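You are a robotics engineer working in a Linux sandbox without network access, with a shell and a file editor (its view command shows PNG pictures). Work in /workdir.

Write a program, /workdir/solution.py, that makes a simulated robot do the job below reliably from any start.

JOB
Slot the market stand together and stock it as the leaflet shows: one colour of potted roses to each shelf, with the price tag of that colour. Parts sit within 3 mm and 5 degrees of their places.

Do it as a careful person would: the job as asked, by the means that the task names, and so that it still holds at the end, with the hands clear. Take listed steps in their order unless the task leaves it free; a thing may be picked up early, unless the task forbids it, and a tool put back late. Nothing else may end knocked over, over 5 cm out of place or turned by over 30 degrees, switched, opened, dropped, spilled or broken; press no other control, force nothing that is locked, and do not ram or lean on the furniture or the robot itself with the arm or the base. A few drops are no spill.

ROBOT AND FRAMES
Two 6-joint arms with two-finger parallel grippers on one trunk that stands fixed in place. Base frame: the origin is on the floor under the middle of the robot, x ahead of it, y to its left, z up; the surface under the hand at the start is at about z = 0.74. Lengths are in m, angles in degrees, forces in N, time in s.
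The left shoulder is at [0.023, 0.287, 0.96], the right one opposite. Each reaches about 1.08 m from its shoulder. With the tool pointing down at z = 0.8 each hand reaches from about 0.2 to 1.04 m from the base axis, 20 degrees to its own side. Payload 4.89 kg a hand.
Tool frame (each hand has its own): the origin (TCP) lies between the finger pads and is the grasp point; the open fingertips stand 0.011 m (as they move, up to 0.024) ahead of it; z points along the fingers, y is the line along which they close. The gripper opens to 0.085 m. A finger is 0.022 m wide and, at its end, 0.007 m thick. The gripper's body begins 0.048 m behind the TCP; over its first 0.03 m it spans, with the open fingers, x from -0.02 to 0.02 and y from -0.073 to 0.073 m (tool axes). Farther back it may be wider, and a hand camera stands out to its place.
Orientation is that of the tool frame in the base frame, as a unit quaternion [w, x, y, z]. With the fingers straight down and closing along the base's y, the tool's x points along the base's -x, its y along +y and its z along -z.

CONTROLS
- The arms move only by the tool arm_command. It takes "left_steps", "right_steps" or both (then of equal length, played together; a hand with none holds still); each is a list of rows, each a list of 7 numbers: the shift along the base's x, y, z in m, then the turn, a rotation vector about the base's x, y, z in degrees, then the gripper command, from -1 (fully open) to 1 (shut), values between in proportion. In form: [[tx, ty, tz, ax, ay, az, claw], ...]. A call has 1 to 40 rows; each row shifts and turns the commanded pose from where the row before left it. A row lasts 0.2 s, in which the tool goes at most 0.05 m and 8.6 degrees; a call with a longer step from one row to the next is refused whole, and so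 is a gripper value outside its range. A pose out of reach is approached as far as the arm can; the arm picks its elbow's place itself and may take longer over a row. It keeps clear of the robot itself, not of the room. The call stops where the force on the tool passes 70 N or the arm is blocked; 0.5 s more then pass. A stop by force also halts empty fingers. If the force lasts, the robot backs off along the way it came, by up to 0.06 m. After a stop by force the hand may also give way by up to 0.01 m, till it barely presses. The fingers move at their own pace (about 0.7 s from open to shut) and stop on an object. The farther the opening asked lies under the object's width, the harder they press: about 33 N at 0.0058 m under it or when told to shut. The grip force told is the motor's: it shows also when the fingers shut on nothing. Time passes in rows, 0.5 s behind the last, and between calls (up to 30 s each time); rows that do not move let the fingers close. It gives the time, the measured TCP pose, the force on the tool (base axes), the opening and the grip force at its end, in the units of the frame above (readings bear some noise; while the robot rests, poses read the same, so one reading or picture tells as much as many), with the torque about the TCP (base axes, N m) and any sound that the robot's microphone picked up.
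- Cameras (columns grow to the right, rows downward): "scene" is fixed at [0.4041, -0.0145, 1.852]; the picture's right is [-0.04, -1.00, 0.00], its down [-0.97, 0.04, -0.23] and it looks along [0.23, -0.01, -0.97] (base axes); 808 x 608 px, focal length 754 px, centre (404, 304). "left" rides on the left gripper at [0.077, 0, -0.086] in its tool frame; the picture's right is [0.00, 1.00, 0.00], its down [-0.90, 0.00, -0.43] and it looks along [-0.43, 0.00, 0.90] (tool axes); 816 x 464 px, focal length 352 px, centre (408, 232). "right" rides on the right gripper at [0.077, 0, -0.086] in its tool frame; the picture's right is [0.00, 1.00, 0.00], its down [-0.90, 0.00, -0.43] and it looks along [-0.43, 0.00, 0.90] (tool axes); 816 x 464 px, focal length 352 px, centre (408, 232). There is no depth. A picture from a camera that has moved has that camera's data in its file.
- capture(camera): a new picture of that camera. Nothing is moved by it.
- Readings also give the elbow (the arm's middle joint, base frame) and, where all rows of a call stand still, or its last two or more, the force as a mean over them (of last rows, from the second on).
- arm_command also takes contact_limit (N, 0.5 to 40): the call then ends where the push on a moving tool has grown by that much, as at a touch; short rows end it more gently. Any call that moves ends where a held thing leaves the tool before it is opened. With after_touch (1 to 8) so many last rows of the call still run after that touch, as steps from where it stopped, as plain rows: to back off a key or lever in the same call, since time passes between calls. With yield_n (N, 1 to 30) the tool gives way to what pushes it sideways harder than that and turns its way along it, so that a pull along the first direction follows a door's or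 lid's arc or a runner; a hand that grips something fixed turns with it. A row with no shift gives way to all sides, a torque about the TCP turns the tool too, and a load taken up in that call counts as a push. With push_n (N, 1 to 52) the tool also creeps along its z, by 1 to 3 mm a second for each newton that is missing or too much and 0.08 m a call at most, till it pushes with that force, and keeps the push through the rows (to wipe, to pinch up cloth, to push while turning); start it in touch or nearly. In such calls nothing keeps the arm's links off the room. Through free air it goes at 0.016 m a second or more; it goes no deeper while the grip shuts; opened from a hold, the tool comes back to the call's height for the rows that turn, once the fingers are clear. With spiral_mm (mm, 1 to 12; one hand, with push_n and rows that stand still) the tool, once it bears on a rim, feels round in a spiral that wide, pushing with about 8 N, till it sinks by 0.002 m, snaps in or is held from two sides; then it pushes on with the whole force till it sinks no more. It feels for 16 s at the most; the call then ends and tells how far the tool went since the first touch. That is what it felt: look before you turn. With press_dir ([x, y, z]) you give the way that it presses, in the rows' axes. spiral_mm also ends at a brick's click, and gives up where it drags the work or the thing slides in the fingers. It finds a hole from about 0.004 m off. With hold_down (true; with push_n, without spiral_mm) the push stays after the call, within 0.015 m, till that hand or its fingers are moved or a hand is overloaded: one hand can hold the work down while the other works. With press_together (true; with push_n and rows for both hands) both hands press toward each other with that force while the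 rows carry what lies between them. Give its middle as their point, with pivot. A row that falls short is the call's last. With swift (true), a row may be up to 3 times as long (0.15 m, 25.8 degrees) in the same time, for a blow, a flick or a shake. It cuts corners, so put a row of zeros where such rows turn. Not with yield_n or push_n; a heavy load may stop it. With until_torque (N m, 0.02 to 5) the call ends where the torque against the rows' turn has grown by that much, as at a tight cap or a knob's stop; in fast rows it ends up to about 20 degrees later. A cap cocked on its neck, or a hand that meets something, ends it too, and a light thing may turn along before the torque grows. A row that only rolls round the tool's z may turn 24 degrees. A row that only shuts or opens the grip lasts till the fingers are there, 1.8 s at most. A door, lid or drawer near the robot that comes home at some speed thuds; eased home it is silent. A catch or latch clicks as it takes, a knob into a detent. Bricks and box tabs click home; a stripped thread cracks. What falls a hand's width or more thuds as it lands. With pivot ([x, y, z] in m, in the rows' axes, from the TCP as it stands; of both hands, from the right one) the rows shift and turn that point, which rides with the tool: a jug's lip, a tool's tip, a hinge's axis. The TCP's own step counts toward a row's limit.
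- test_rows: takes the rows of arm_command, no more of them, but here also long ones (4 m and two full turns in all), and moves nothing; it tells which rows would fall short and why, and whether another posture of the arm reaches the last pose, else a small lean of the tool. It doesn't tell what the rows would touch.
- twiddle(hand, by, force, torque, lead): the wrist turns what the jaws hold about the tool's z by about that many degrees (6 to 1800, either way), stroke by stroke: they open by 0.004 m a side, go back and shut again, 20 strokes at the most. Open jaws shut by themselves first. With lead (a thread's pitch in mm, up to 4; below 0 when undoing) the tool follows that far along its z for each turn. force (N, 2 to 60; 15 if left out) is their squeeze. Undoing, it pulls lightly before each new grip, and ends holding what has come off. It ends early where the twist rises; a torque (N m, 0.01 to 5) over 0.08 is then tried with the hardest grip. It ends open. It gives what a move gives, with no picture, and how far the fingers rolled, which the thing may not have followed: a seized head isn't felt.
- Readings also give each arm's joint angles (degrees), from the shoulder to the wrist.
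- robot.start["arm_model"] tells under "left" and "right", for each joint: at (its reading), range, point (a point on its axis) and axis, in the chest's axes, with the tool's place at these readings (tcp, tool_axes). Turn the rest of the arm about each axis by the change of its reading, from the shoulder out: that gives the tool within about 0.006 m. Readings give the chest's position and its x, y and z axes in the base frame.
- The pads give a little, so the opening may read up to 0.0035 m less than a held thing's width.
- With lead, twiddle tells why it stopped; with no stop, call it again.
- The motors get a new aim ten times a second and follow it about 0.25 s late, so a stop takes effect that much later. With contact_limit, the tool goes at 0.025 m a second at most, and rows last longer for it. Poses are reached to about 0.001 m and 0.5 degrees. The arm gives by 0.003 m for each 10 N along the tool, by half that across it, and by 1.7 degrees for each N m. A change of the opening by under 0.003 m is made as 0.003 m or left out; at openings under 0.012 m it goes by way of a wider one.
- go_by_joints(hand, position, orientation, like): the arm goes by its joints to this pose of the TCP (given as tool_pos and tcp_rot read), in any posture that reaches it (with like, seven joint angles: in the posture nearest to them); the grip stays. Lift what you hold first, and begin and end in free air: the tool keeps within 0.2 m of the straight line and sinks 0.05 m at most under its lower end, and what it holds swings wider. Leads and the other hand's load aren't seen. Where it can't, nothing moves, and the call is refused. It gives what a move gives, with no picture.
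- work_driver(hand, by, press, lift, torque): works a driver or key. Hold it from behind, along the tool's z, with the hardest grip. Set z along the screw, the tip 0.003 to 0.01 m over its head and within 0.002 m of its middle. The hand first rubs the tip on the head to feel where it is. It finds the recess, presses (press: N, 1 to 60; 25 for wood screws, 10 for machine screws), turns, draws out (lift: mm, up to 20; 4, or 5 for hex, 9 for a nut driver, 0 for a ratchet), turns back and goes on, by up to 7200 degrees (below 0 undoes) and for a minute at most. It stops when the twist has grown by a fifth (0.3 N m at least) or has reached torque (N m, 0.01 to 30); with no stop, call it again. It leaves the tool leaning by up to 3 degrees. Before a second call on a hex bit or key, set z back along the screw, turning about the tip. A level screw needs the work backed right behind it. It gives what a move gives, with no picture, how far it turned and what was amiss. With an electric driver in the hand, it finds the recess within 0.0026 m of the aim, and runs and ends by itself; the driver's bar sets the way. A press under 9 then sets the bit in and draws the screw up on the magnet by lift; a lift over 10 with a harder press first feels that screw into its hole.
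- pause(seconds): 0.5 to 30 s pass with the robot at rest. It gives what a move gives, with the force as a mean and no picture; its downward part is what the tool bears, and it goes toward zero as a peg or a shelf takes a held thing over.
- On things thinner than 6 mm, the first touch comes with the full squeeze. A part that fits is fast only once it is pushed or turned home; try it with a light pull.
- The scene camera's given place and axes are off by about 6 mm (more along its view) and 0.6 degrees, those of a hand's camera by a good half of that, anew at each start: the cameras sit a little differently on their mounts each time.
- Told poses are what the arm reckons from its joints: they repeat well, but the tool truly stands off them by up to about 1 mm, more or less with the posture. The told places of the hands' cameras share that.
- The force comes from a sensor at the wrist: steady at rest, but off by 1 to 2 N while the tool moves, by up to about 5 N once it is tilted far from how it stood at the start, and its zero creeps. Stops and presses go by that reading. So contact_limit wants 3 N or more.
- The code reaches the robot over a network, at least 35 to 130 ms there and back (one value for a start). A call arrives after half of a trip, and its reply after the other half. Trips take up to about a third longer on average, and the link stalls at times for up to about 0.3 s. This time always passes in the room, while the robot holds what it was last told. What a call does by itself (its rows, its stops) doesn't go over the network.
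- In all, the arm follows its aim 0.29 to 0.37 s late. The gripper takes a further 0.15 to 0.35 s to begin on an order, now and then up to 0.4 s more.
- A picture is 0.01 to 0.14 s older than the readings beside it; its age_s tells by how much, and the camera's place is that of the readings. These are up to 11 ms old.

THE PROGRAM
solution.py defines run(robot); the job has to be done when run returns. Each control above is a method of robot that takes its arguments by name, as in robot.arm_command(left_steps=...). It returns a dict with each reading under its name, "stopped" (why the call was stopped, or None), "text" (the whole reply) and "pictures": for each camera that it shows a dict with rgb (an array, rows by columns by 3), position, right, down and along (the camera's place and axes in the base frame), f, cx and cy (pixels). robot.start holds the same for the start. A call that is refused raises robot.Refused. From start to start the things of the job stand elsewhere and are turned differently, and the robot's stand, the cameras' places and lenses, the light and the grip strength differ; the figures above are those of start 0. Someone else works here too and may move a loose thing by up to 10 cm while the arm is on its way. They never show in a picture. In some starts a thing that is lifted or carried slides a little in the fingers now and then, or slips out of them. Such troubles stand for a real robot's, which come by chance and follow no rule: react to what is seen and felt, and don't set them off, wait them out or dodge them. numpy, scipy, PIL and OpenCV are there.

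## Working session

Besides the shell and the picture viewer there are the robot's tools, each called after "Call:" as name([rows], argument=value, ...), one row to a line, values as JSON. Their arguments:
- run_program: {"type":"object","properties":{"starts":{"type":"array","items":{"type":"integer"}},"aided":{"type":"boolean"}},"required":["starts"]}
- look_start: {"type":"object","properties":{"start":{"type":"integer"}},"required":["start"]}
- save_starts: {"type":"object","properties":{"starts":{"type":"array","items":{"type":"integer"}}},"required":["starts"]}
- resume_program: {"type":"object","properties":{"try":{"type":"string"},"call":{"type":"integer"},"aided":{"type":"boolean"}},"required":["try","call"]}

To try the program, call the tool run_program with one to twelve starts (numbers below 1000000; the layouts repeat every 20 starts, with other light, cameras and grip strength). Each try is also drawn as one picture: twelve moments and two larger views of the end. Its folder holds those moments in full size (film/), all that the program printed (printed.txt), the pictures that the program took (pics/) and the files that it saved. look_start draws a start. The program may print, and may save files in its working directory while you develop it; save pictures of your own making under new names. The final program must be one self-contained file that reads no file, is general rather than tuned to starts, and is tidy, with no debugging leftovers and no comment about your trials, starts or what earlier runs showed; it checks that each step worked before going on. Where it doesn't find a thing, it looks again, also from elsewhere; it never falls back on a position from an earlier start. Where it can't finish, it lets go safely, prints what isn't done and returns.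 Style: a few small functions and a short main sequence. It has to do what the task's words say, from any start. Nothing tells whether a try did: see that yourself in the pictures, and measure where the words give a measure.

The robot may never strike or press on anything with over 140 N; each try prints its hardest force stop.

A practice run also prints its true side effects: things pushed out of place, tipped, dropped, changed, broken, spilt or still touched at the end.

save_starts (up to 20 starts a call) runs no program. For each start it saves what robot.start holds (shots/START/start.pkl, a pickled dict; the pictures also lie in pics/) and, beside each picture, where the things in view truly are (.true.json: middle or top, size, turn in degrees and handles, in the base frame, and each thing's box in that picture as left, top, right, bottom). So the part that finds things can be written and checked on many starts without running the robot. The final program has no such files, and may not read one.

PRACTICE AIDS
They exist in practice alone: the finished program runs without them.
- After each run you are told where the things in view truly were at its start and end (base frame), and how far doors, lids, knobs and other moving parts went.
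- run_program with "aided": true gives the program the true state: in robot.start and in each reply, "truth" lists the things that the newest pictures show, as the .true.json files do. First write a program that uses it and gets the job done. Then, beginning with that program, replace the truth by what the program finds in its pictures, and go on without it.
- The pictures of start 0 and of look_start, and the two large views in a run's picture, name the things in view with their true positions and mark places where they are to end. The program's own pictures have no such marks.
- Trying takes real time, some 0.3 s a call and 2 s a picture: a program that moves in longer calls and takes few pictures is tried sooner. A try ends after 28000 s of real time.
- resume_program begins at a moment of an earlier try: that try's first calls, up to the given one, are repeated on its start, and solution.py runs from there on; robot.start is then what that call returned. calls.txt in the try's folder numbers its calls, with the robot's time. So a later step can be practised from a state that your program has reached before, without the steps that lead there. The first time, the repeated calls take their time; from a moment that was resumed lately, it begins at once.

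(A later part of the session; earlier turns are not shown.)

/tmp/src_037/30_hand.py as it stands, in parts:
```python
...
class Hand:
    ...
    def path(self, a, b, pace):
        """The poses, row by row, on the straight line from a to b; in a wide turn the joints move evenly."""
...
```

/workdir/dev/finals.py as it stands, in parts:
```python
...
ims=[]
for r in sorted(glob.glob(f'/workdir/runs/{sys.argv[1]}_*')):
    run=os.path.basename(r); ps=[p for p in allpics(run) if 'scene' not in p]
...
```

View /workdir/dev/v.png

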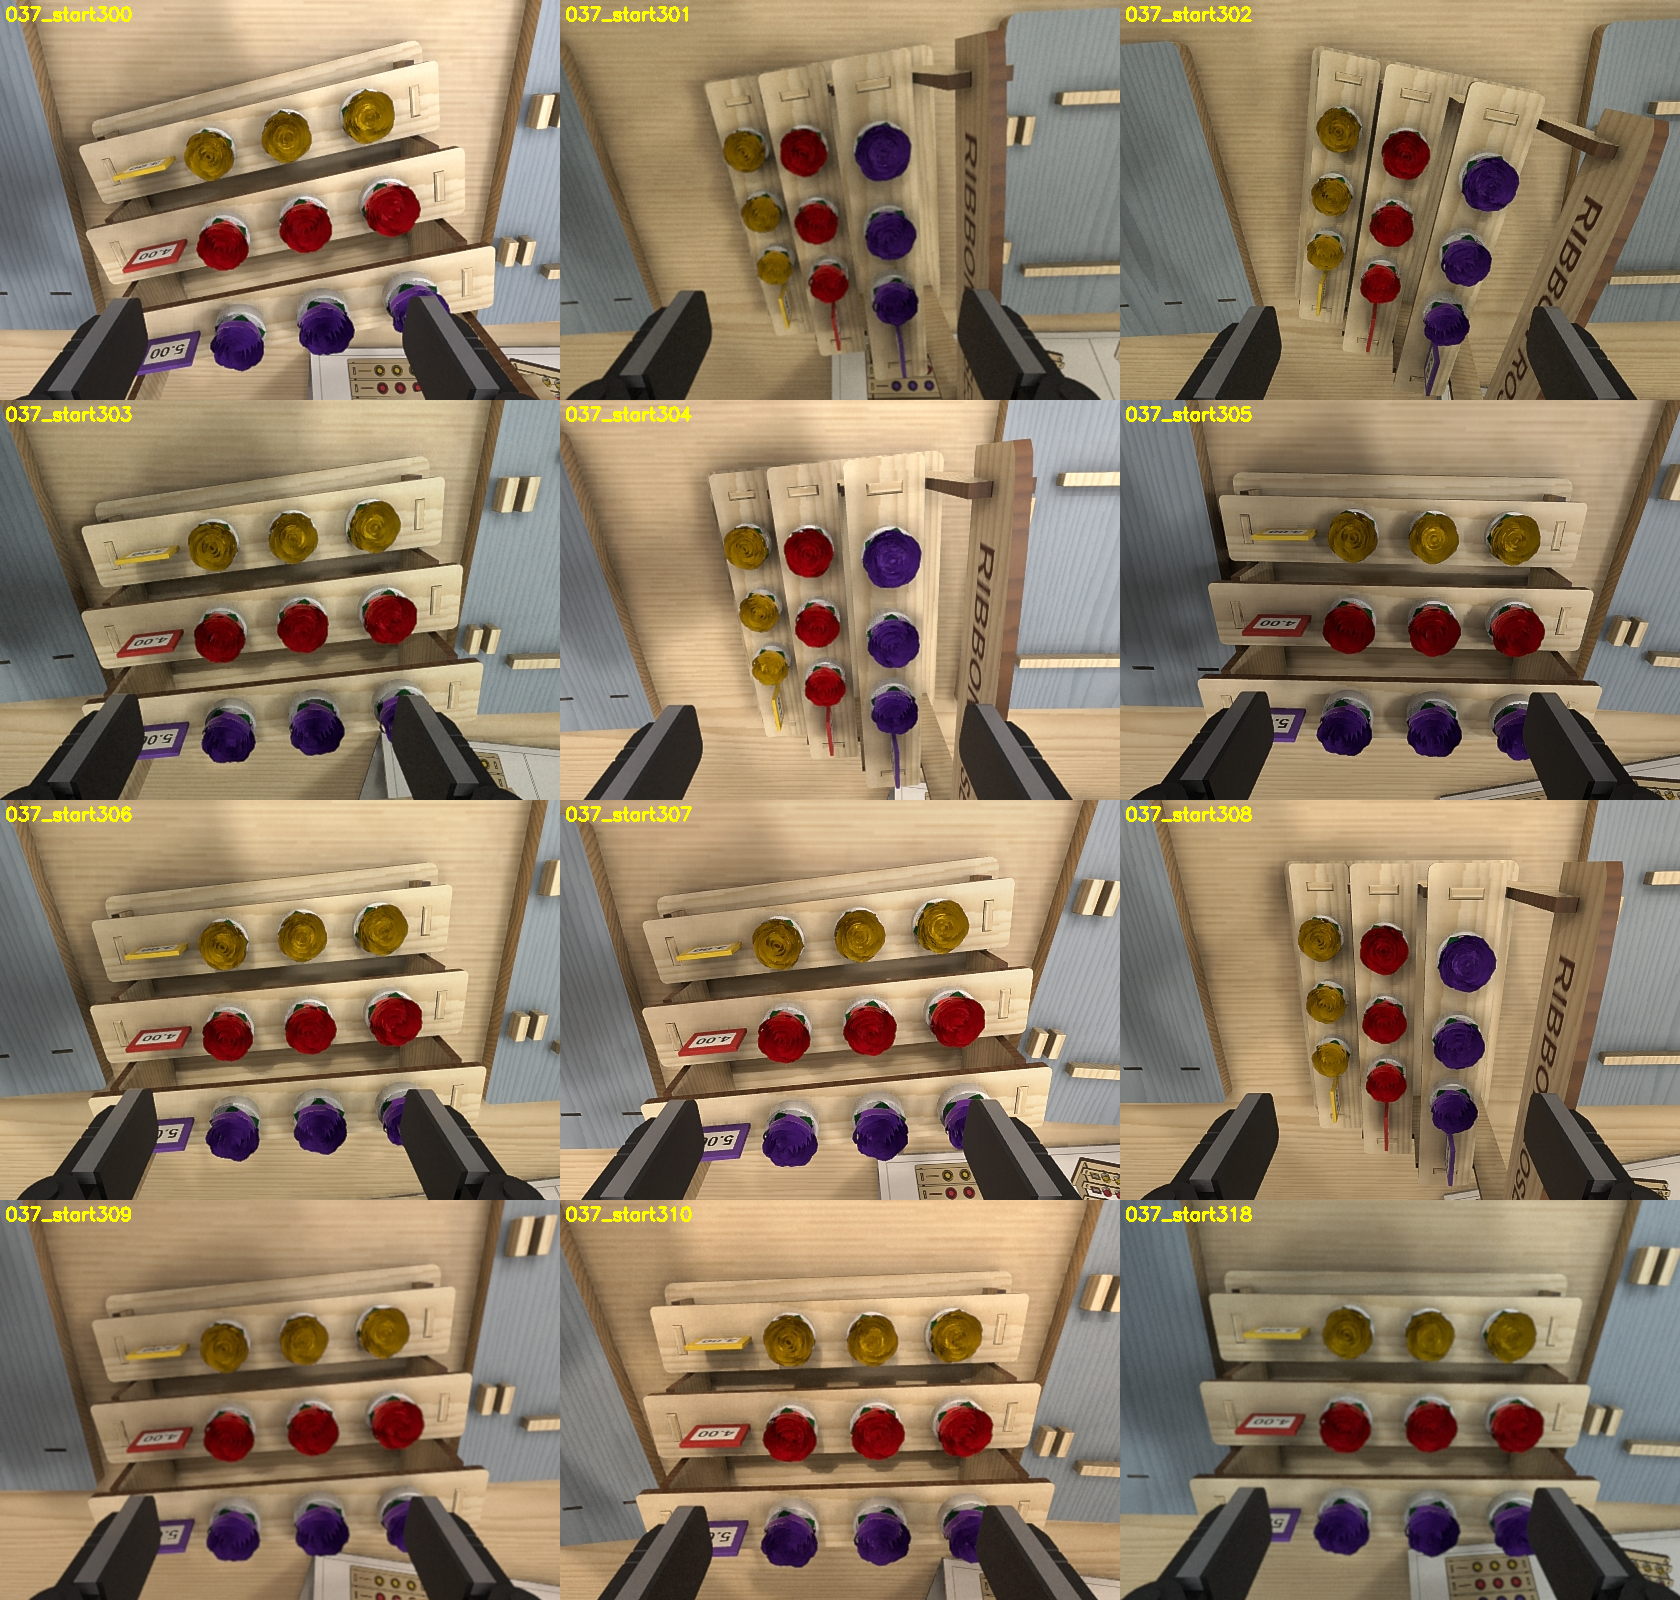

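```bash
cd /workdir && ls runs/037_start300 runs/037_start300/film && ls runs/037_start300/pics | tail -12 && cat dev/vt.py | head -40; ls runs | tail -30
```

```text
runs/037_start300:
calls.txt
film
film.png
pics
printed.txt
solution.py

runs/037_start300/film:
00_0s.png
01_24s.png
02_54s.png
03_92s.png
04_121s.png
05_156s.png
06_187s.png
07_242s.png
08_306s.png
09_382s.png
10_474s.png
11_560s.png
314_right.json
314_right.png
317_right.json
317_right.png
319_right.json
319_right.png
321_right.json
321_right.png
323_right.json
323_right.png
325_right.json
325_right.png
import sys,glob,json,os,pickle,time
sys.path.insert(0,'/workdir/dev')
import util
for f in sorted(glob.glob('/workdir/src/*.py')): exec(compile(open(f).read(),f,'exec'))
np.set_printoptions(precision=2,suppress=True,linewidth=170)
def mkview(path,lens,gap=0.085,tcp=None):
    c=util.load(path)
    if 'scene' in path: return View(c)
    told=shift(*c['position']); told[:3,:3]=Rotation.from_matrix(np.column_stack([c['right'],c['down'],c['along']])).as_matrix()
    first=os.path.dirname(path)+'/000_'+os.path.basename(path).split('_')[1]
    if first not in _GAINS and first!=path and os.path.exists(first): _GAINS[first]=mkview(first,np.zeros(6)).gains
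    return View(c,lens,(told@inv(CAMERA_MOUNT))[:3,3] if tcp is None else tcp,gap,_GAINS.get(first))
_GAINS={}
def truth(s):
    th={}
    for c in ['scene','left','right']:
        for t in json.load(open(f'/workdir/shots/{s%20}/pics/000_{c}.true.json'))['things']: th[(t['name'],tuple(t['centre']))]=t
    return list(th.values())
def mm6(T): return as_six(T)*[1e3,1e3,1e3,1,1,1]
def xyzh(T): return np.r_[T[:3,3]*1e3,heading(T)]
def draw(view,items,scale=2,others=(),mask=True):
    im=view.rgb.clip(0,255).astype(np.uint8).copy()
    if mask: im[view.free==0]=im[view.free==0]//2+np.array([0,50,0],np.uint8)
    im=cv2.resize(im,None,fx=scale,fy=scale,interpolation=cv2.INTER_CUBIC)
    for part,T in items:
        pts,pix,ac,sg=visible_edges(view,part,T,'wood',[o for o in list(items)+list(others) if o[1] is not T and hasattr(o[0],'hides')])
        for p,s in zip(pix,sg):
            q=((p+0.5)*scale-0.5).round().astype(int)
            if np.abs(q).max()<1e5: cv2.circle(im,tuple(map(int,q)),1,{1:(0,255,0),-1:(255,0,255),0:(0,255,255)}[int(s)],-1)
    return im
def pics(run,cam): return sorted(p for p in glob.glob(f'/workdir/runs/{run}/pics/*_{cam}.png'))
def orth(v,T,xr,yr,res,ax=(0,1),w=0):
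    xs=np.arange(xr[0],xr[1],res); ys=np.arange(yr[1],yr[0],-res)
    P=np.full((len(ys),len(xs),3),float(w)); P[...,ax[0]]=xs[None]; P[...,ax[1]]=ys[:,None]
    uv=v.project(apply(T,P)).astype(np.float32)
    return cv2.remap(v.rgb,uv,None,cv2.INTER_CUBIC).clip(0,255).astype(np.uint8)
def blobs(im,xr,yr,res,thr,lo=20,hi=1000):
    g=im.astype(float).mean(2); m=(g<thr).astype(np.uint8)
    n,lab,st,cen=cv2.connectedComponentsWithStats(m)
    return [np.round([(xr[0]+cen[i,0]*res)*1e3,(yr[1]-cen[i,1]*res)*1e3,st[i,2]*res*1e3,st[i,3]*res*1e3],1) for i in range(1,n) if lo*1e-6<st[i,4]*res*res<hi*1e-6]
033_start1079
033_start1089
033_start201
033_start209
034_start212
034_start213
034_start214
034_start215
034_start216
034_start217
034_start218
034_start219
034_start220
034_start221
034_start222
034_start229
035_start218
036_start218
037_start300
037_start301
037_start302
037_start303
037_start304
037_start305
037_start306
037_start307
037_start308
037_start309
037_start310
037_start318
```

```bash
cd /workdir && wc solution.py && grep -n "^def run" -A70 solution.py
```

```text
 1676 10935 82504 solution.py
1668:def run(robot):
1669-    room = Room(robot)
1670-    try:
1671-        room.explore()
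1672-        if all(set_in(room, kind, place) for kind, place in FRAME):
1673-            stock(room)
1674-    except (Trouble, robot.Refused) as trouble:
1675-        print('stopped:', trouble)
1676-    withdraw(room)
```

```bash
cd /workdir && python - <<'E'
import glob,cv2,numpy as np,os
ims=[]
for r in sorted(glob.glob('runs/037_*')):
    f=sorted(glob.glob(r+'/film/*.png'))[-1]
    im=cv2.imread(f); print(f,im.shape, cv2.imread(r+'/film.png').shape)
E
```

```text
runs/037_start300/film/11_560s.png (400, 640, 3) (1000, 1280, 3)
runs/037_start301/film/11_599s.png (400, 640, 3) (1000, 1280, 3)
runs/037_start302/film/11_649s.png (400, 640, 3) (1000, 1280, 3)
runs/037_start303/film/11_553s.png (400, 640, 3) (1000, 1280, 3)
runs/037_start304/film/11_620s.png (400, 640, 3) (1000, 1280, 3)
runs/037_start305/film/11_628s.png (400, 640, 3) (1000, 1280, 3)
runs/037_start306/film/11_633s.png (400, 640, 3) (1000, 1280, 3)
runs/037_start307/film/11_635s.png (400, 640, 3) (1000, 1280, 3)
runs/037_start308/film/11_603s.png (400, 640, 3) (1000, 1280, 3)
runs/037_start309/film/11_586s.png (400, 640, 3) (1000, 1280, 3)
runs/037_start310/film/11_569s.png (400, 640, 3) (1000, 1280, 3)
runs/037_start318/film/11_667s.png (400, 640, 3) (1000, 1280, 3)
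```

View /workdir/runs/037_start300/film.png

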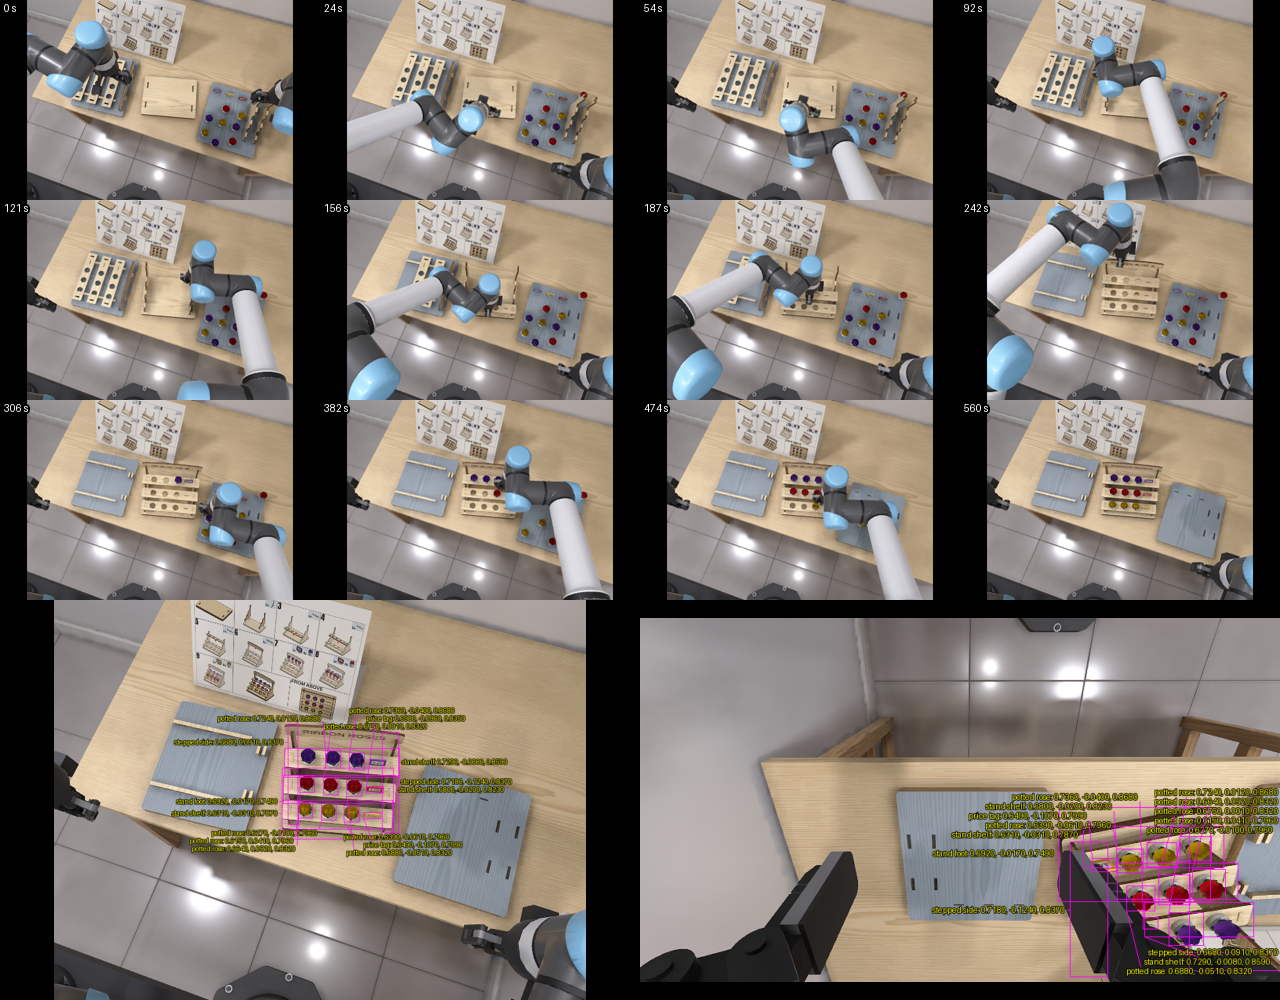

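```bash
cd /workdir && cat > dev/ends.py <<'E'
# ends.py NNN: the last film frame of each try, cut to the table
import glob,cv2,numpy as np,os,sys
ims=[]
for r in sorted(glob.glob(f'/workdir/runs/{sys.argv[1]}_*')):
    im=cv2.imread(sorted(glob.glob(r+'/film/*.png'))[-1])
    hsv=cv2.cvtColor(im,cv2.COLOR_BGR2HSV)
    m=((hsv[...,0]>120)&(hsv[...,0]<145)&(hsv[...,1]>110))
    ys,xs=np.nonzero(m); cx,cy=int(np.median(xs)),int(np.median(ys))+12
    p=cv2.copyMakeBorder(im,100,100,100,100,cv2.BORDER_CONSTANT)
    c=cv2.resize(p[cy+100-70:cy+100+70,cx+100-85:cx+100+105],None,fx=2.2,fy=2.2,interpolation=cv2.INTER_CUBIC)
    cv2.putText(c,os.path.basename(r),(4,16),cv2.FONT_HERSHEY_SIMPLEX,0.55,(255,0,0),2)
    ims.append(c)
while len(ims)%4: ims.append(np.zeros_like(ims[0]))
cv2.imwrite('/workdir/dev/v.png',np.vstack([np.hstack(ims[i:i+4]) for i in range(0,len(ims),4)]))
E
python dev/ends.py 037
```

```text
(no output)
```

View /workdir/dev/v.png

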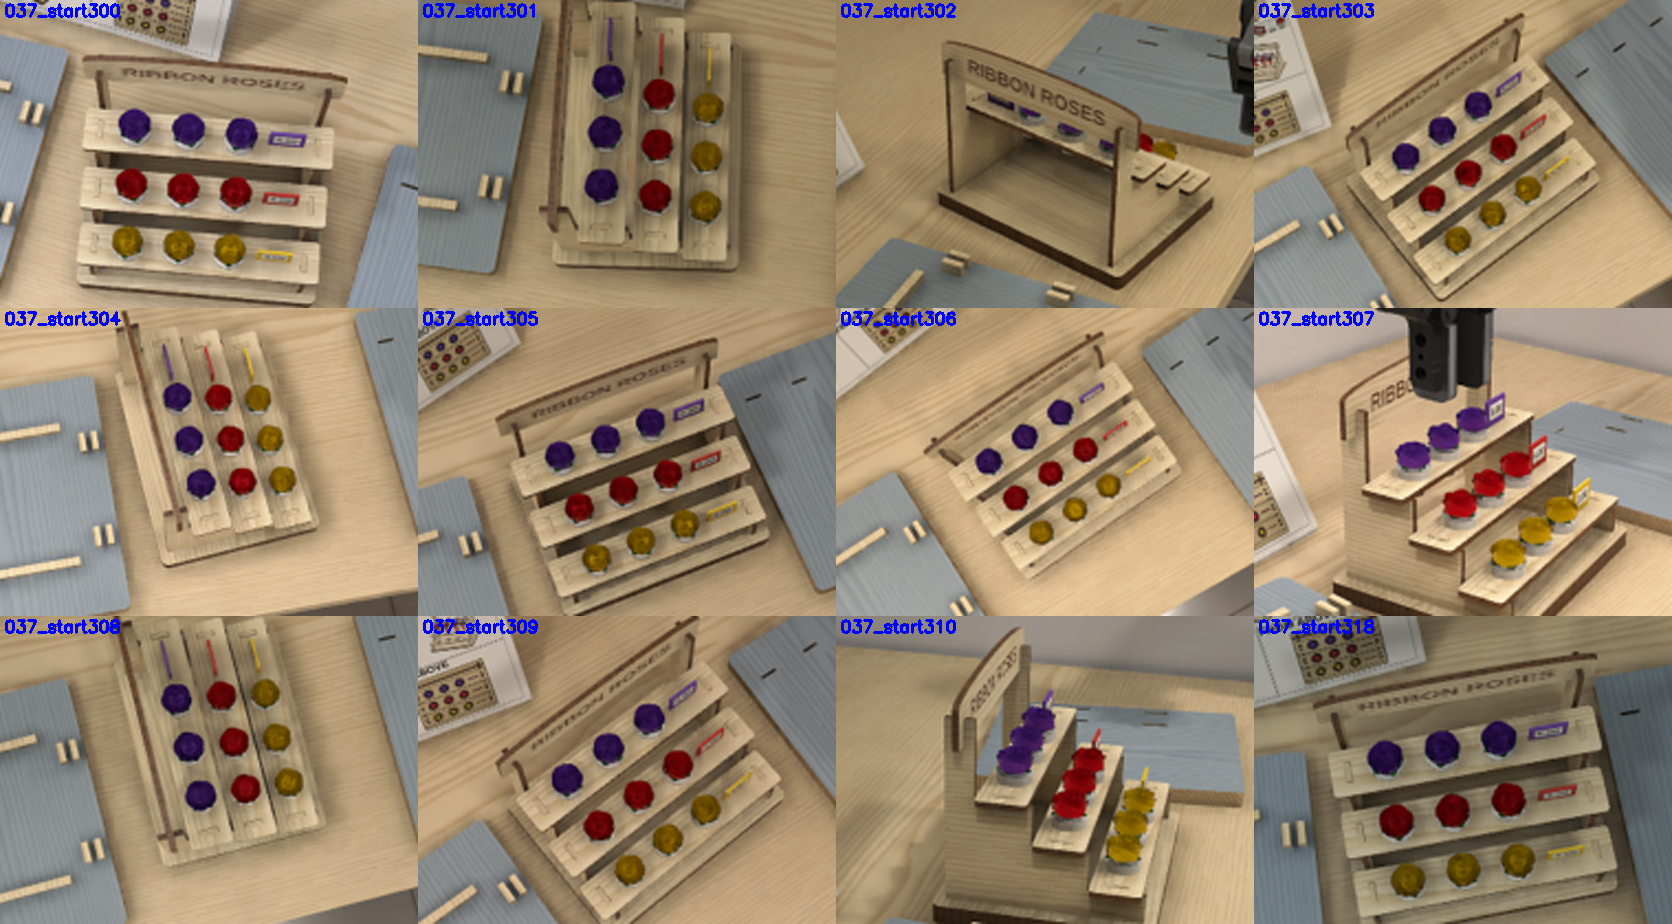

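```bash
cd /workdir && tail -3 runs/037_start307/calls.txt | cut -c1-300; cat runs/037_start307/printed.txt | tail; grep -n "^def withdraw" -A22 solution.py; grep -n "def park" -A14 solution.py
```

```text
289 621.1 s arm_command
290 621.2 s capture
291 634.7 s arm_command
1656:def withdraw(room):
1657-    """Set down anything still held, take the hands clear and tell what is not done."""
1658-    for hand in room.hands:
1659-        with contextlib.suppress(Trouble, room.robot.Refused):
1660-            if hand.load:
1661-                hand.go(at_height(hand.aim, TRAY), pace=0.005, contact_limit=4)
1662-                hand.release()
1663-            room.park(hand)
1664-    for kind, _ in room.undone():
1665-        print('not done:', kind.name)
1666-
1667-
1668-def run(robot):
1669-    room = Room(robot)
1670-    try:
1671-        room.explore()
1672-        if all(set_in(room, kind, place) for kind, place in FRAME):
1673-            stock(room)
1674-    except (Trouble, robot.Refused) as trouble:
1675-        print('stopped:', trouble)
1676-    withdraw(room)
1144:    def park(self, hand):
1145-        spot = shift(0.42, hand.side * 0.35, 1.1) @ DOWN
1146-        if distance(hand.aim[:3, 3], spot[:3, 3]) > 0.02:
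1147-            self._cross(hand, spot)
1148-
1149-    def travel(self, hand, target):
1150-        """Take a hand to a pose, over everything on the way, with the other one parked."""
1151-        self.park(self.other(hand))
1152-        self._cross(hand, target)
1153-
1154-    def _cross(self, hand, target):
1155-        boxes, cloud = hand.boxes(max(hand.gap, WIDE * (1 - hand.claw) / 2)), self.cloud()
1156-        hang = max(T[2, 3] - lowest(boxes, T).min() for T in (hand.aim, target))
1157-        for inward in (0, 0.04, 0.08, 0.12, 0):
1158-            for height in TRAY + hang + np.arange(self.headroom, 0.24, 0.015):
```

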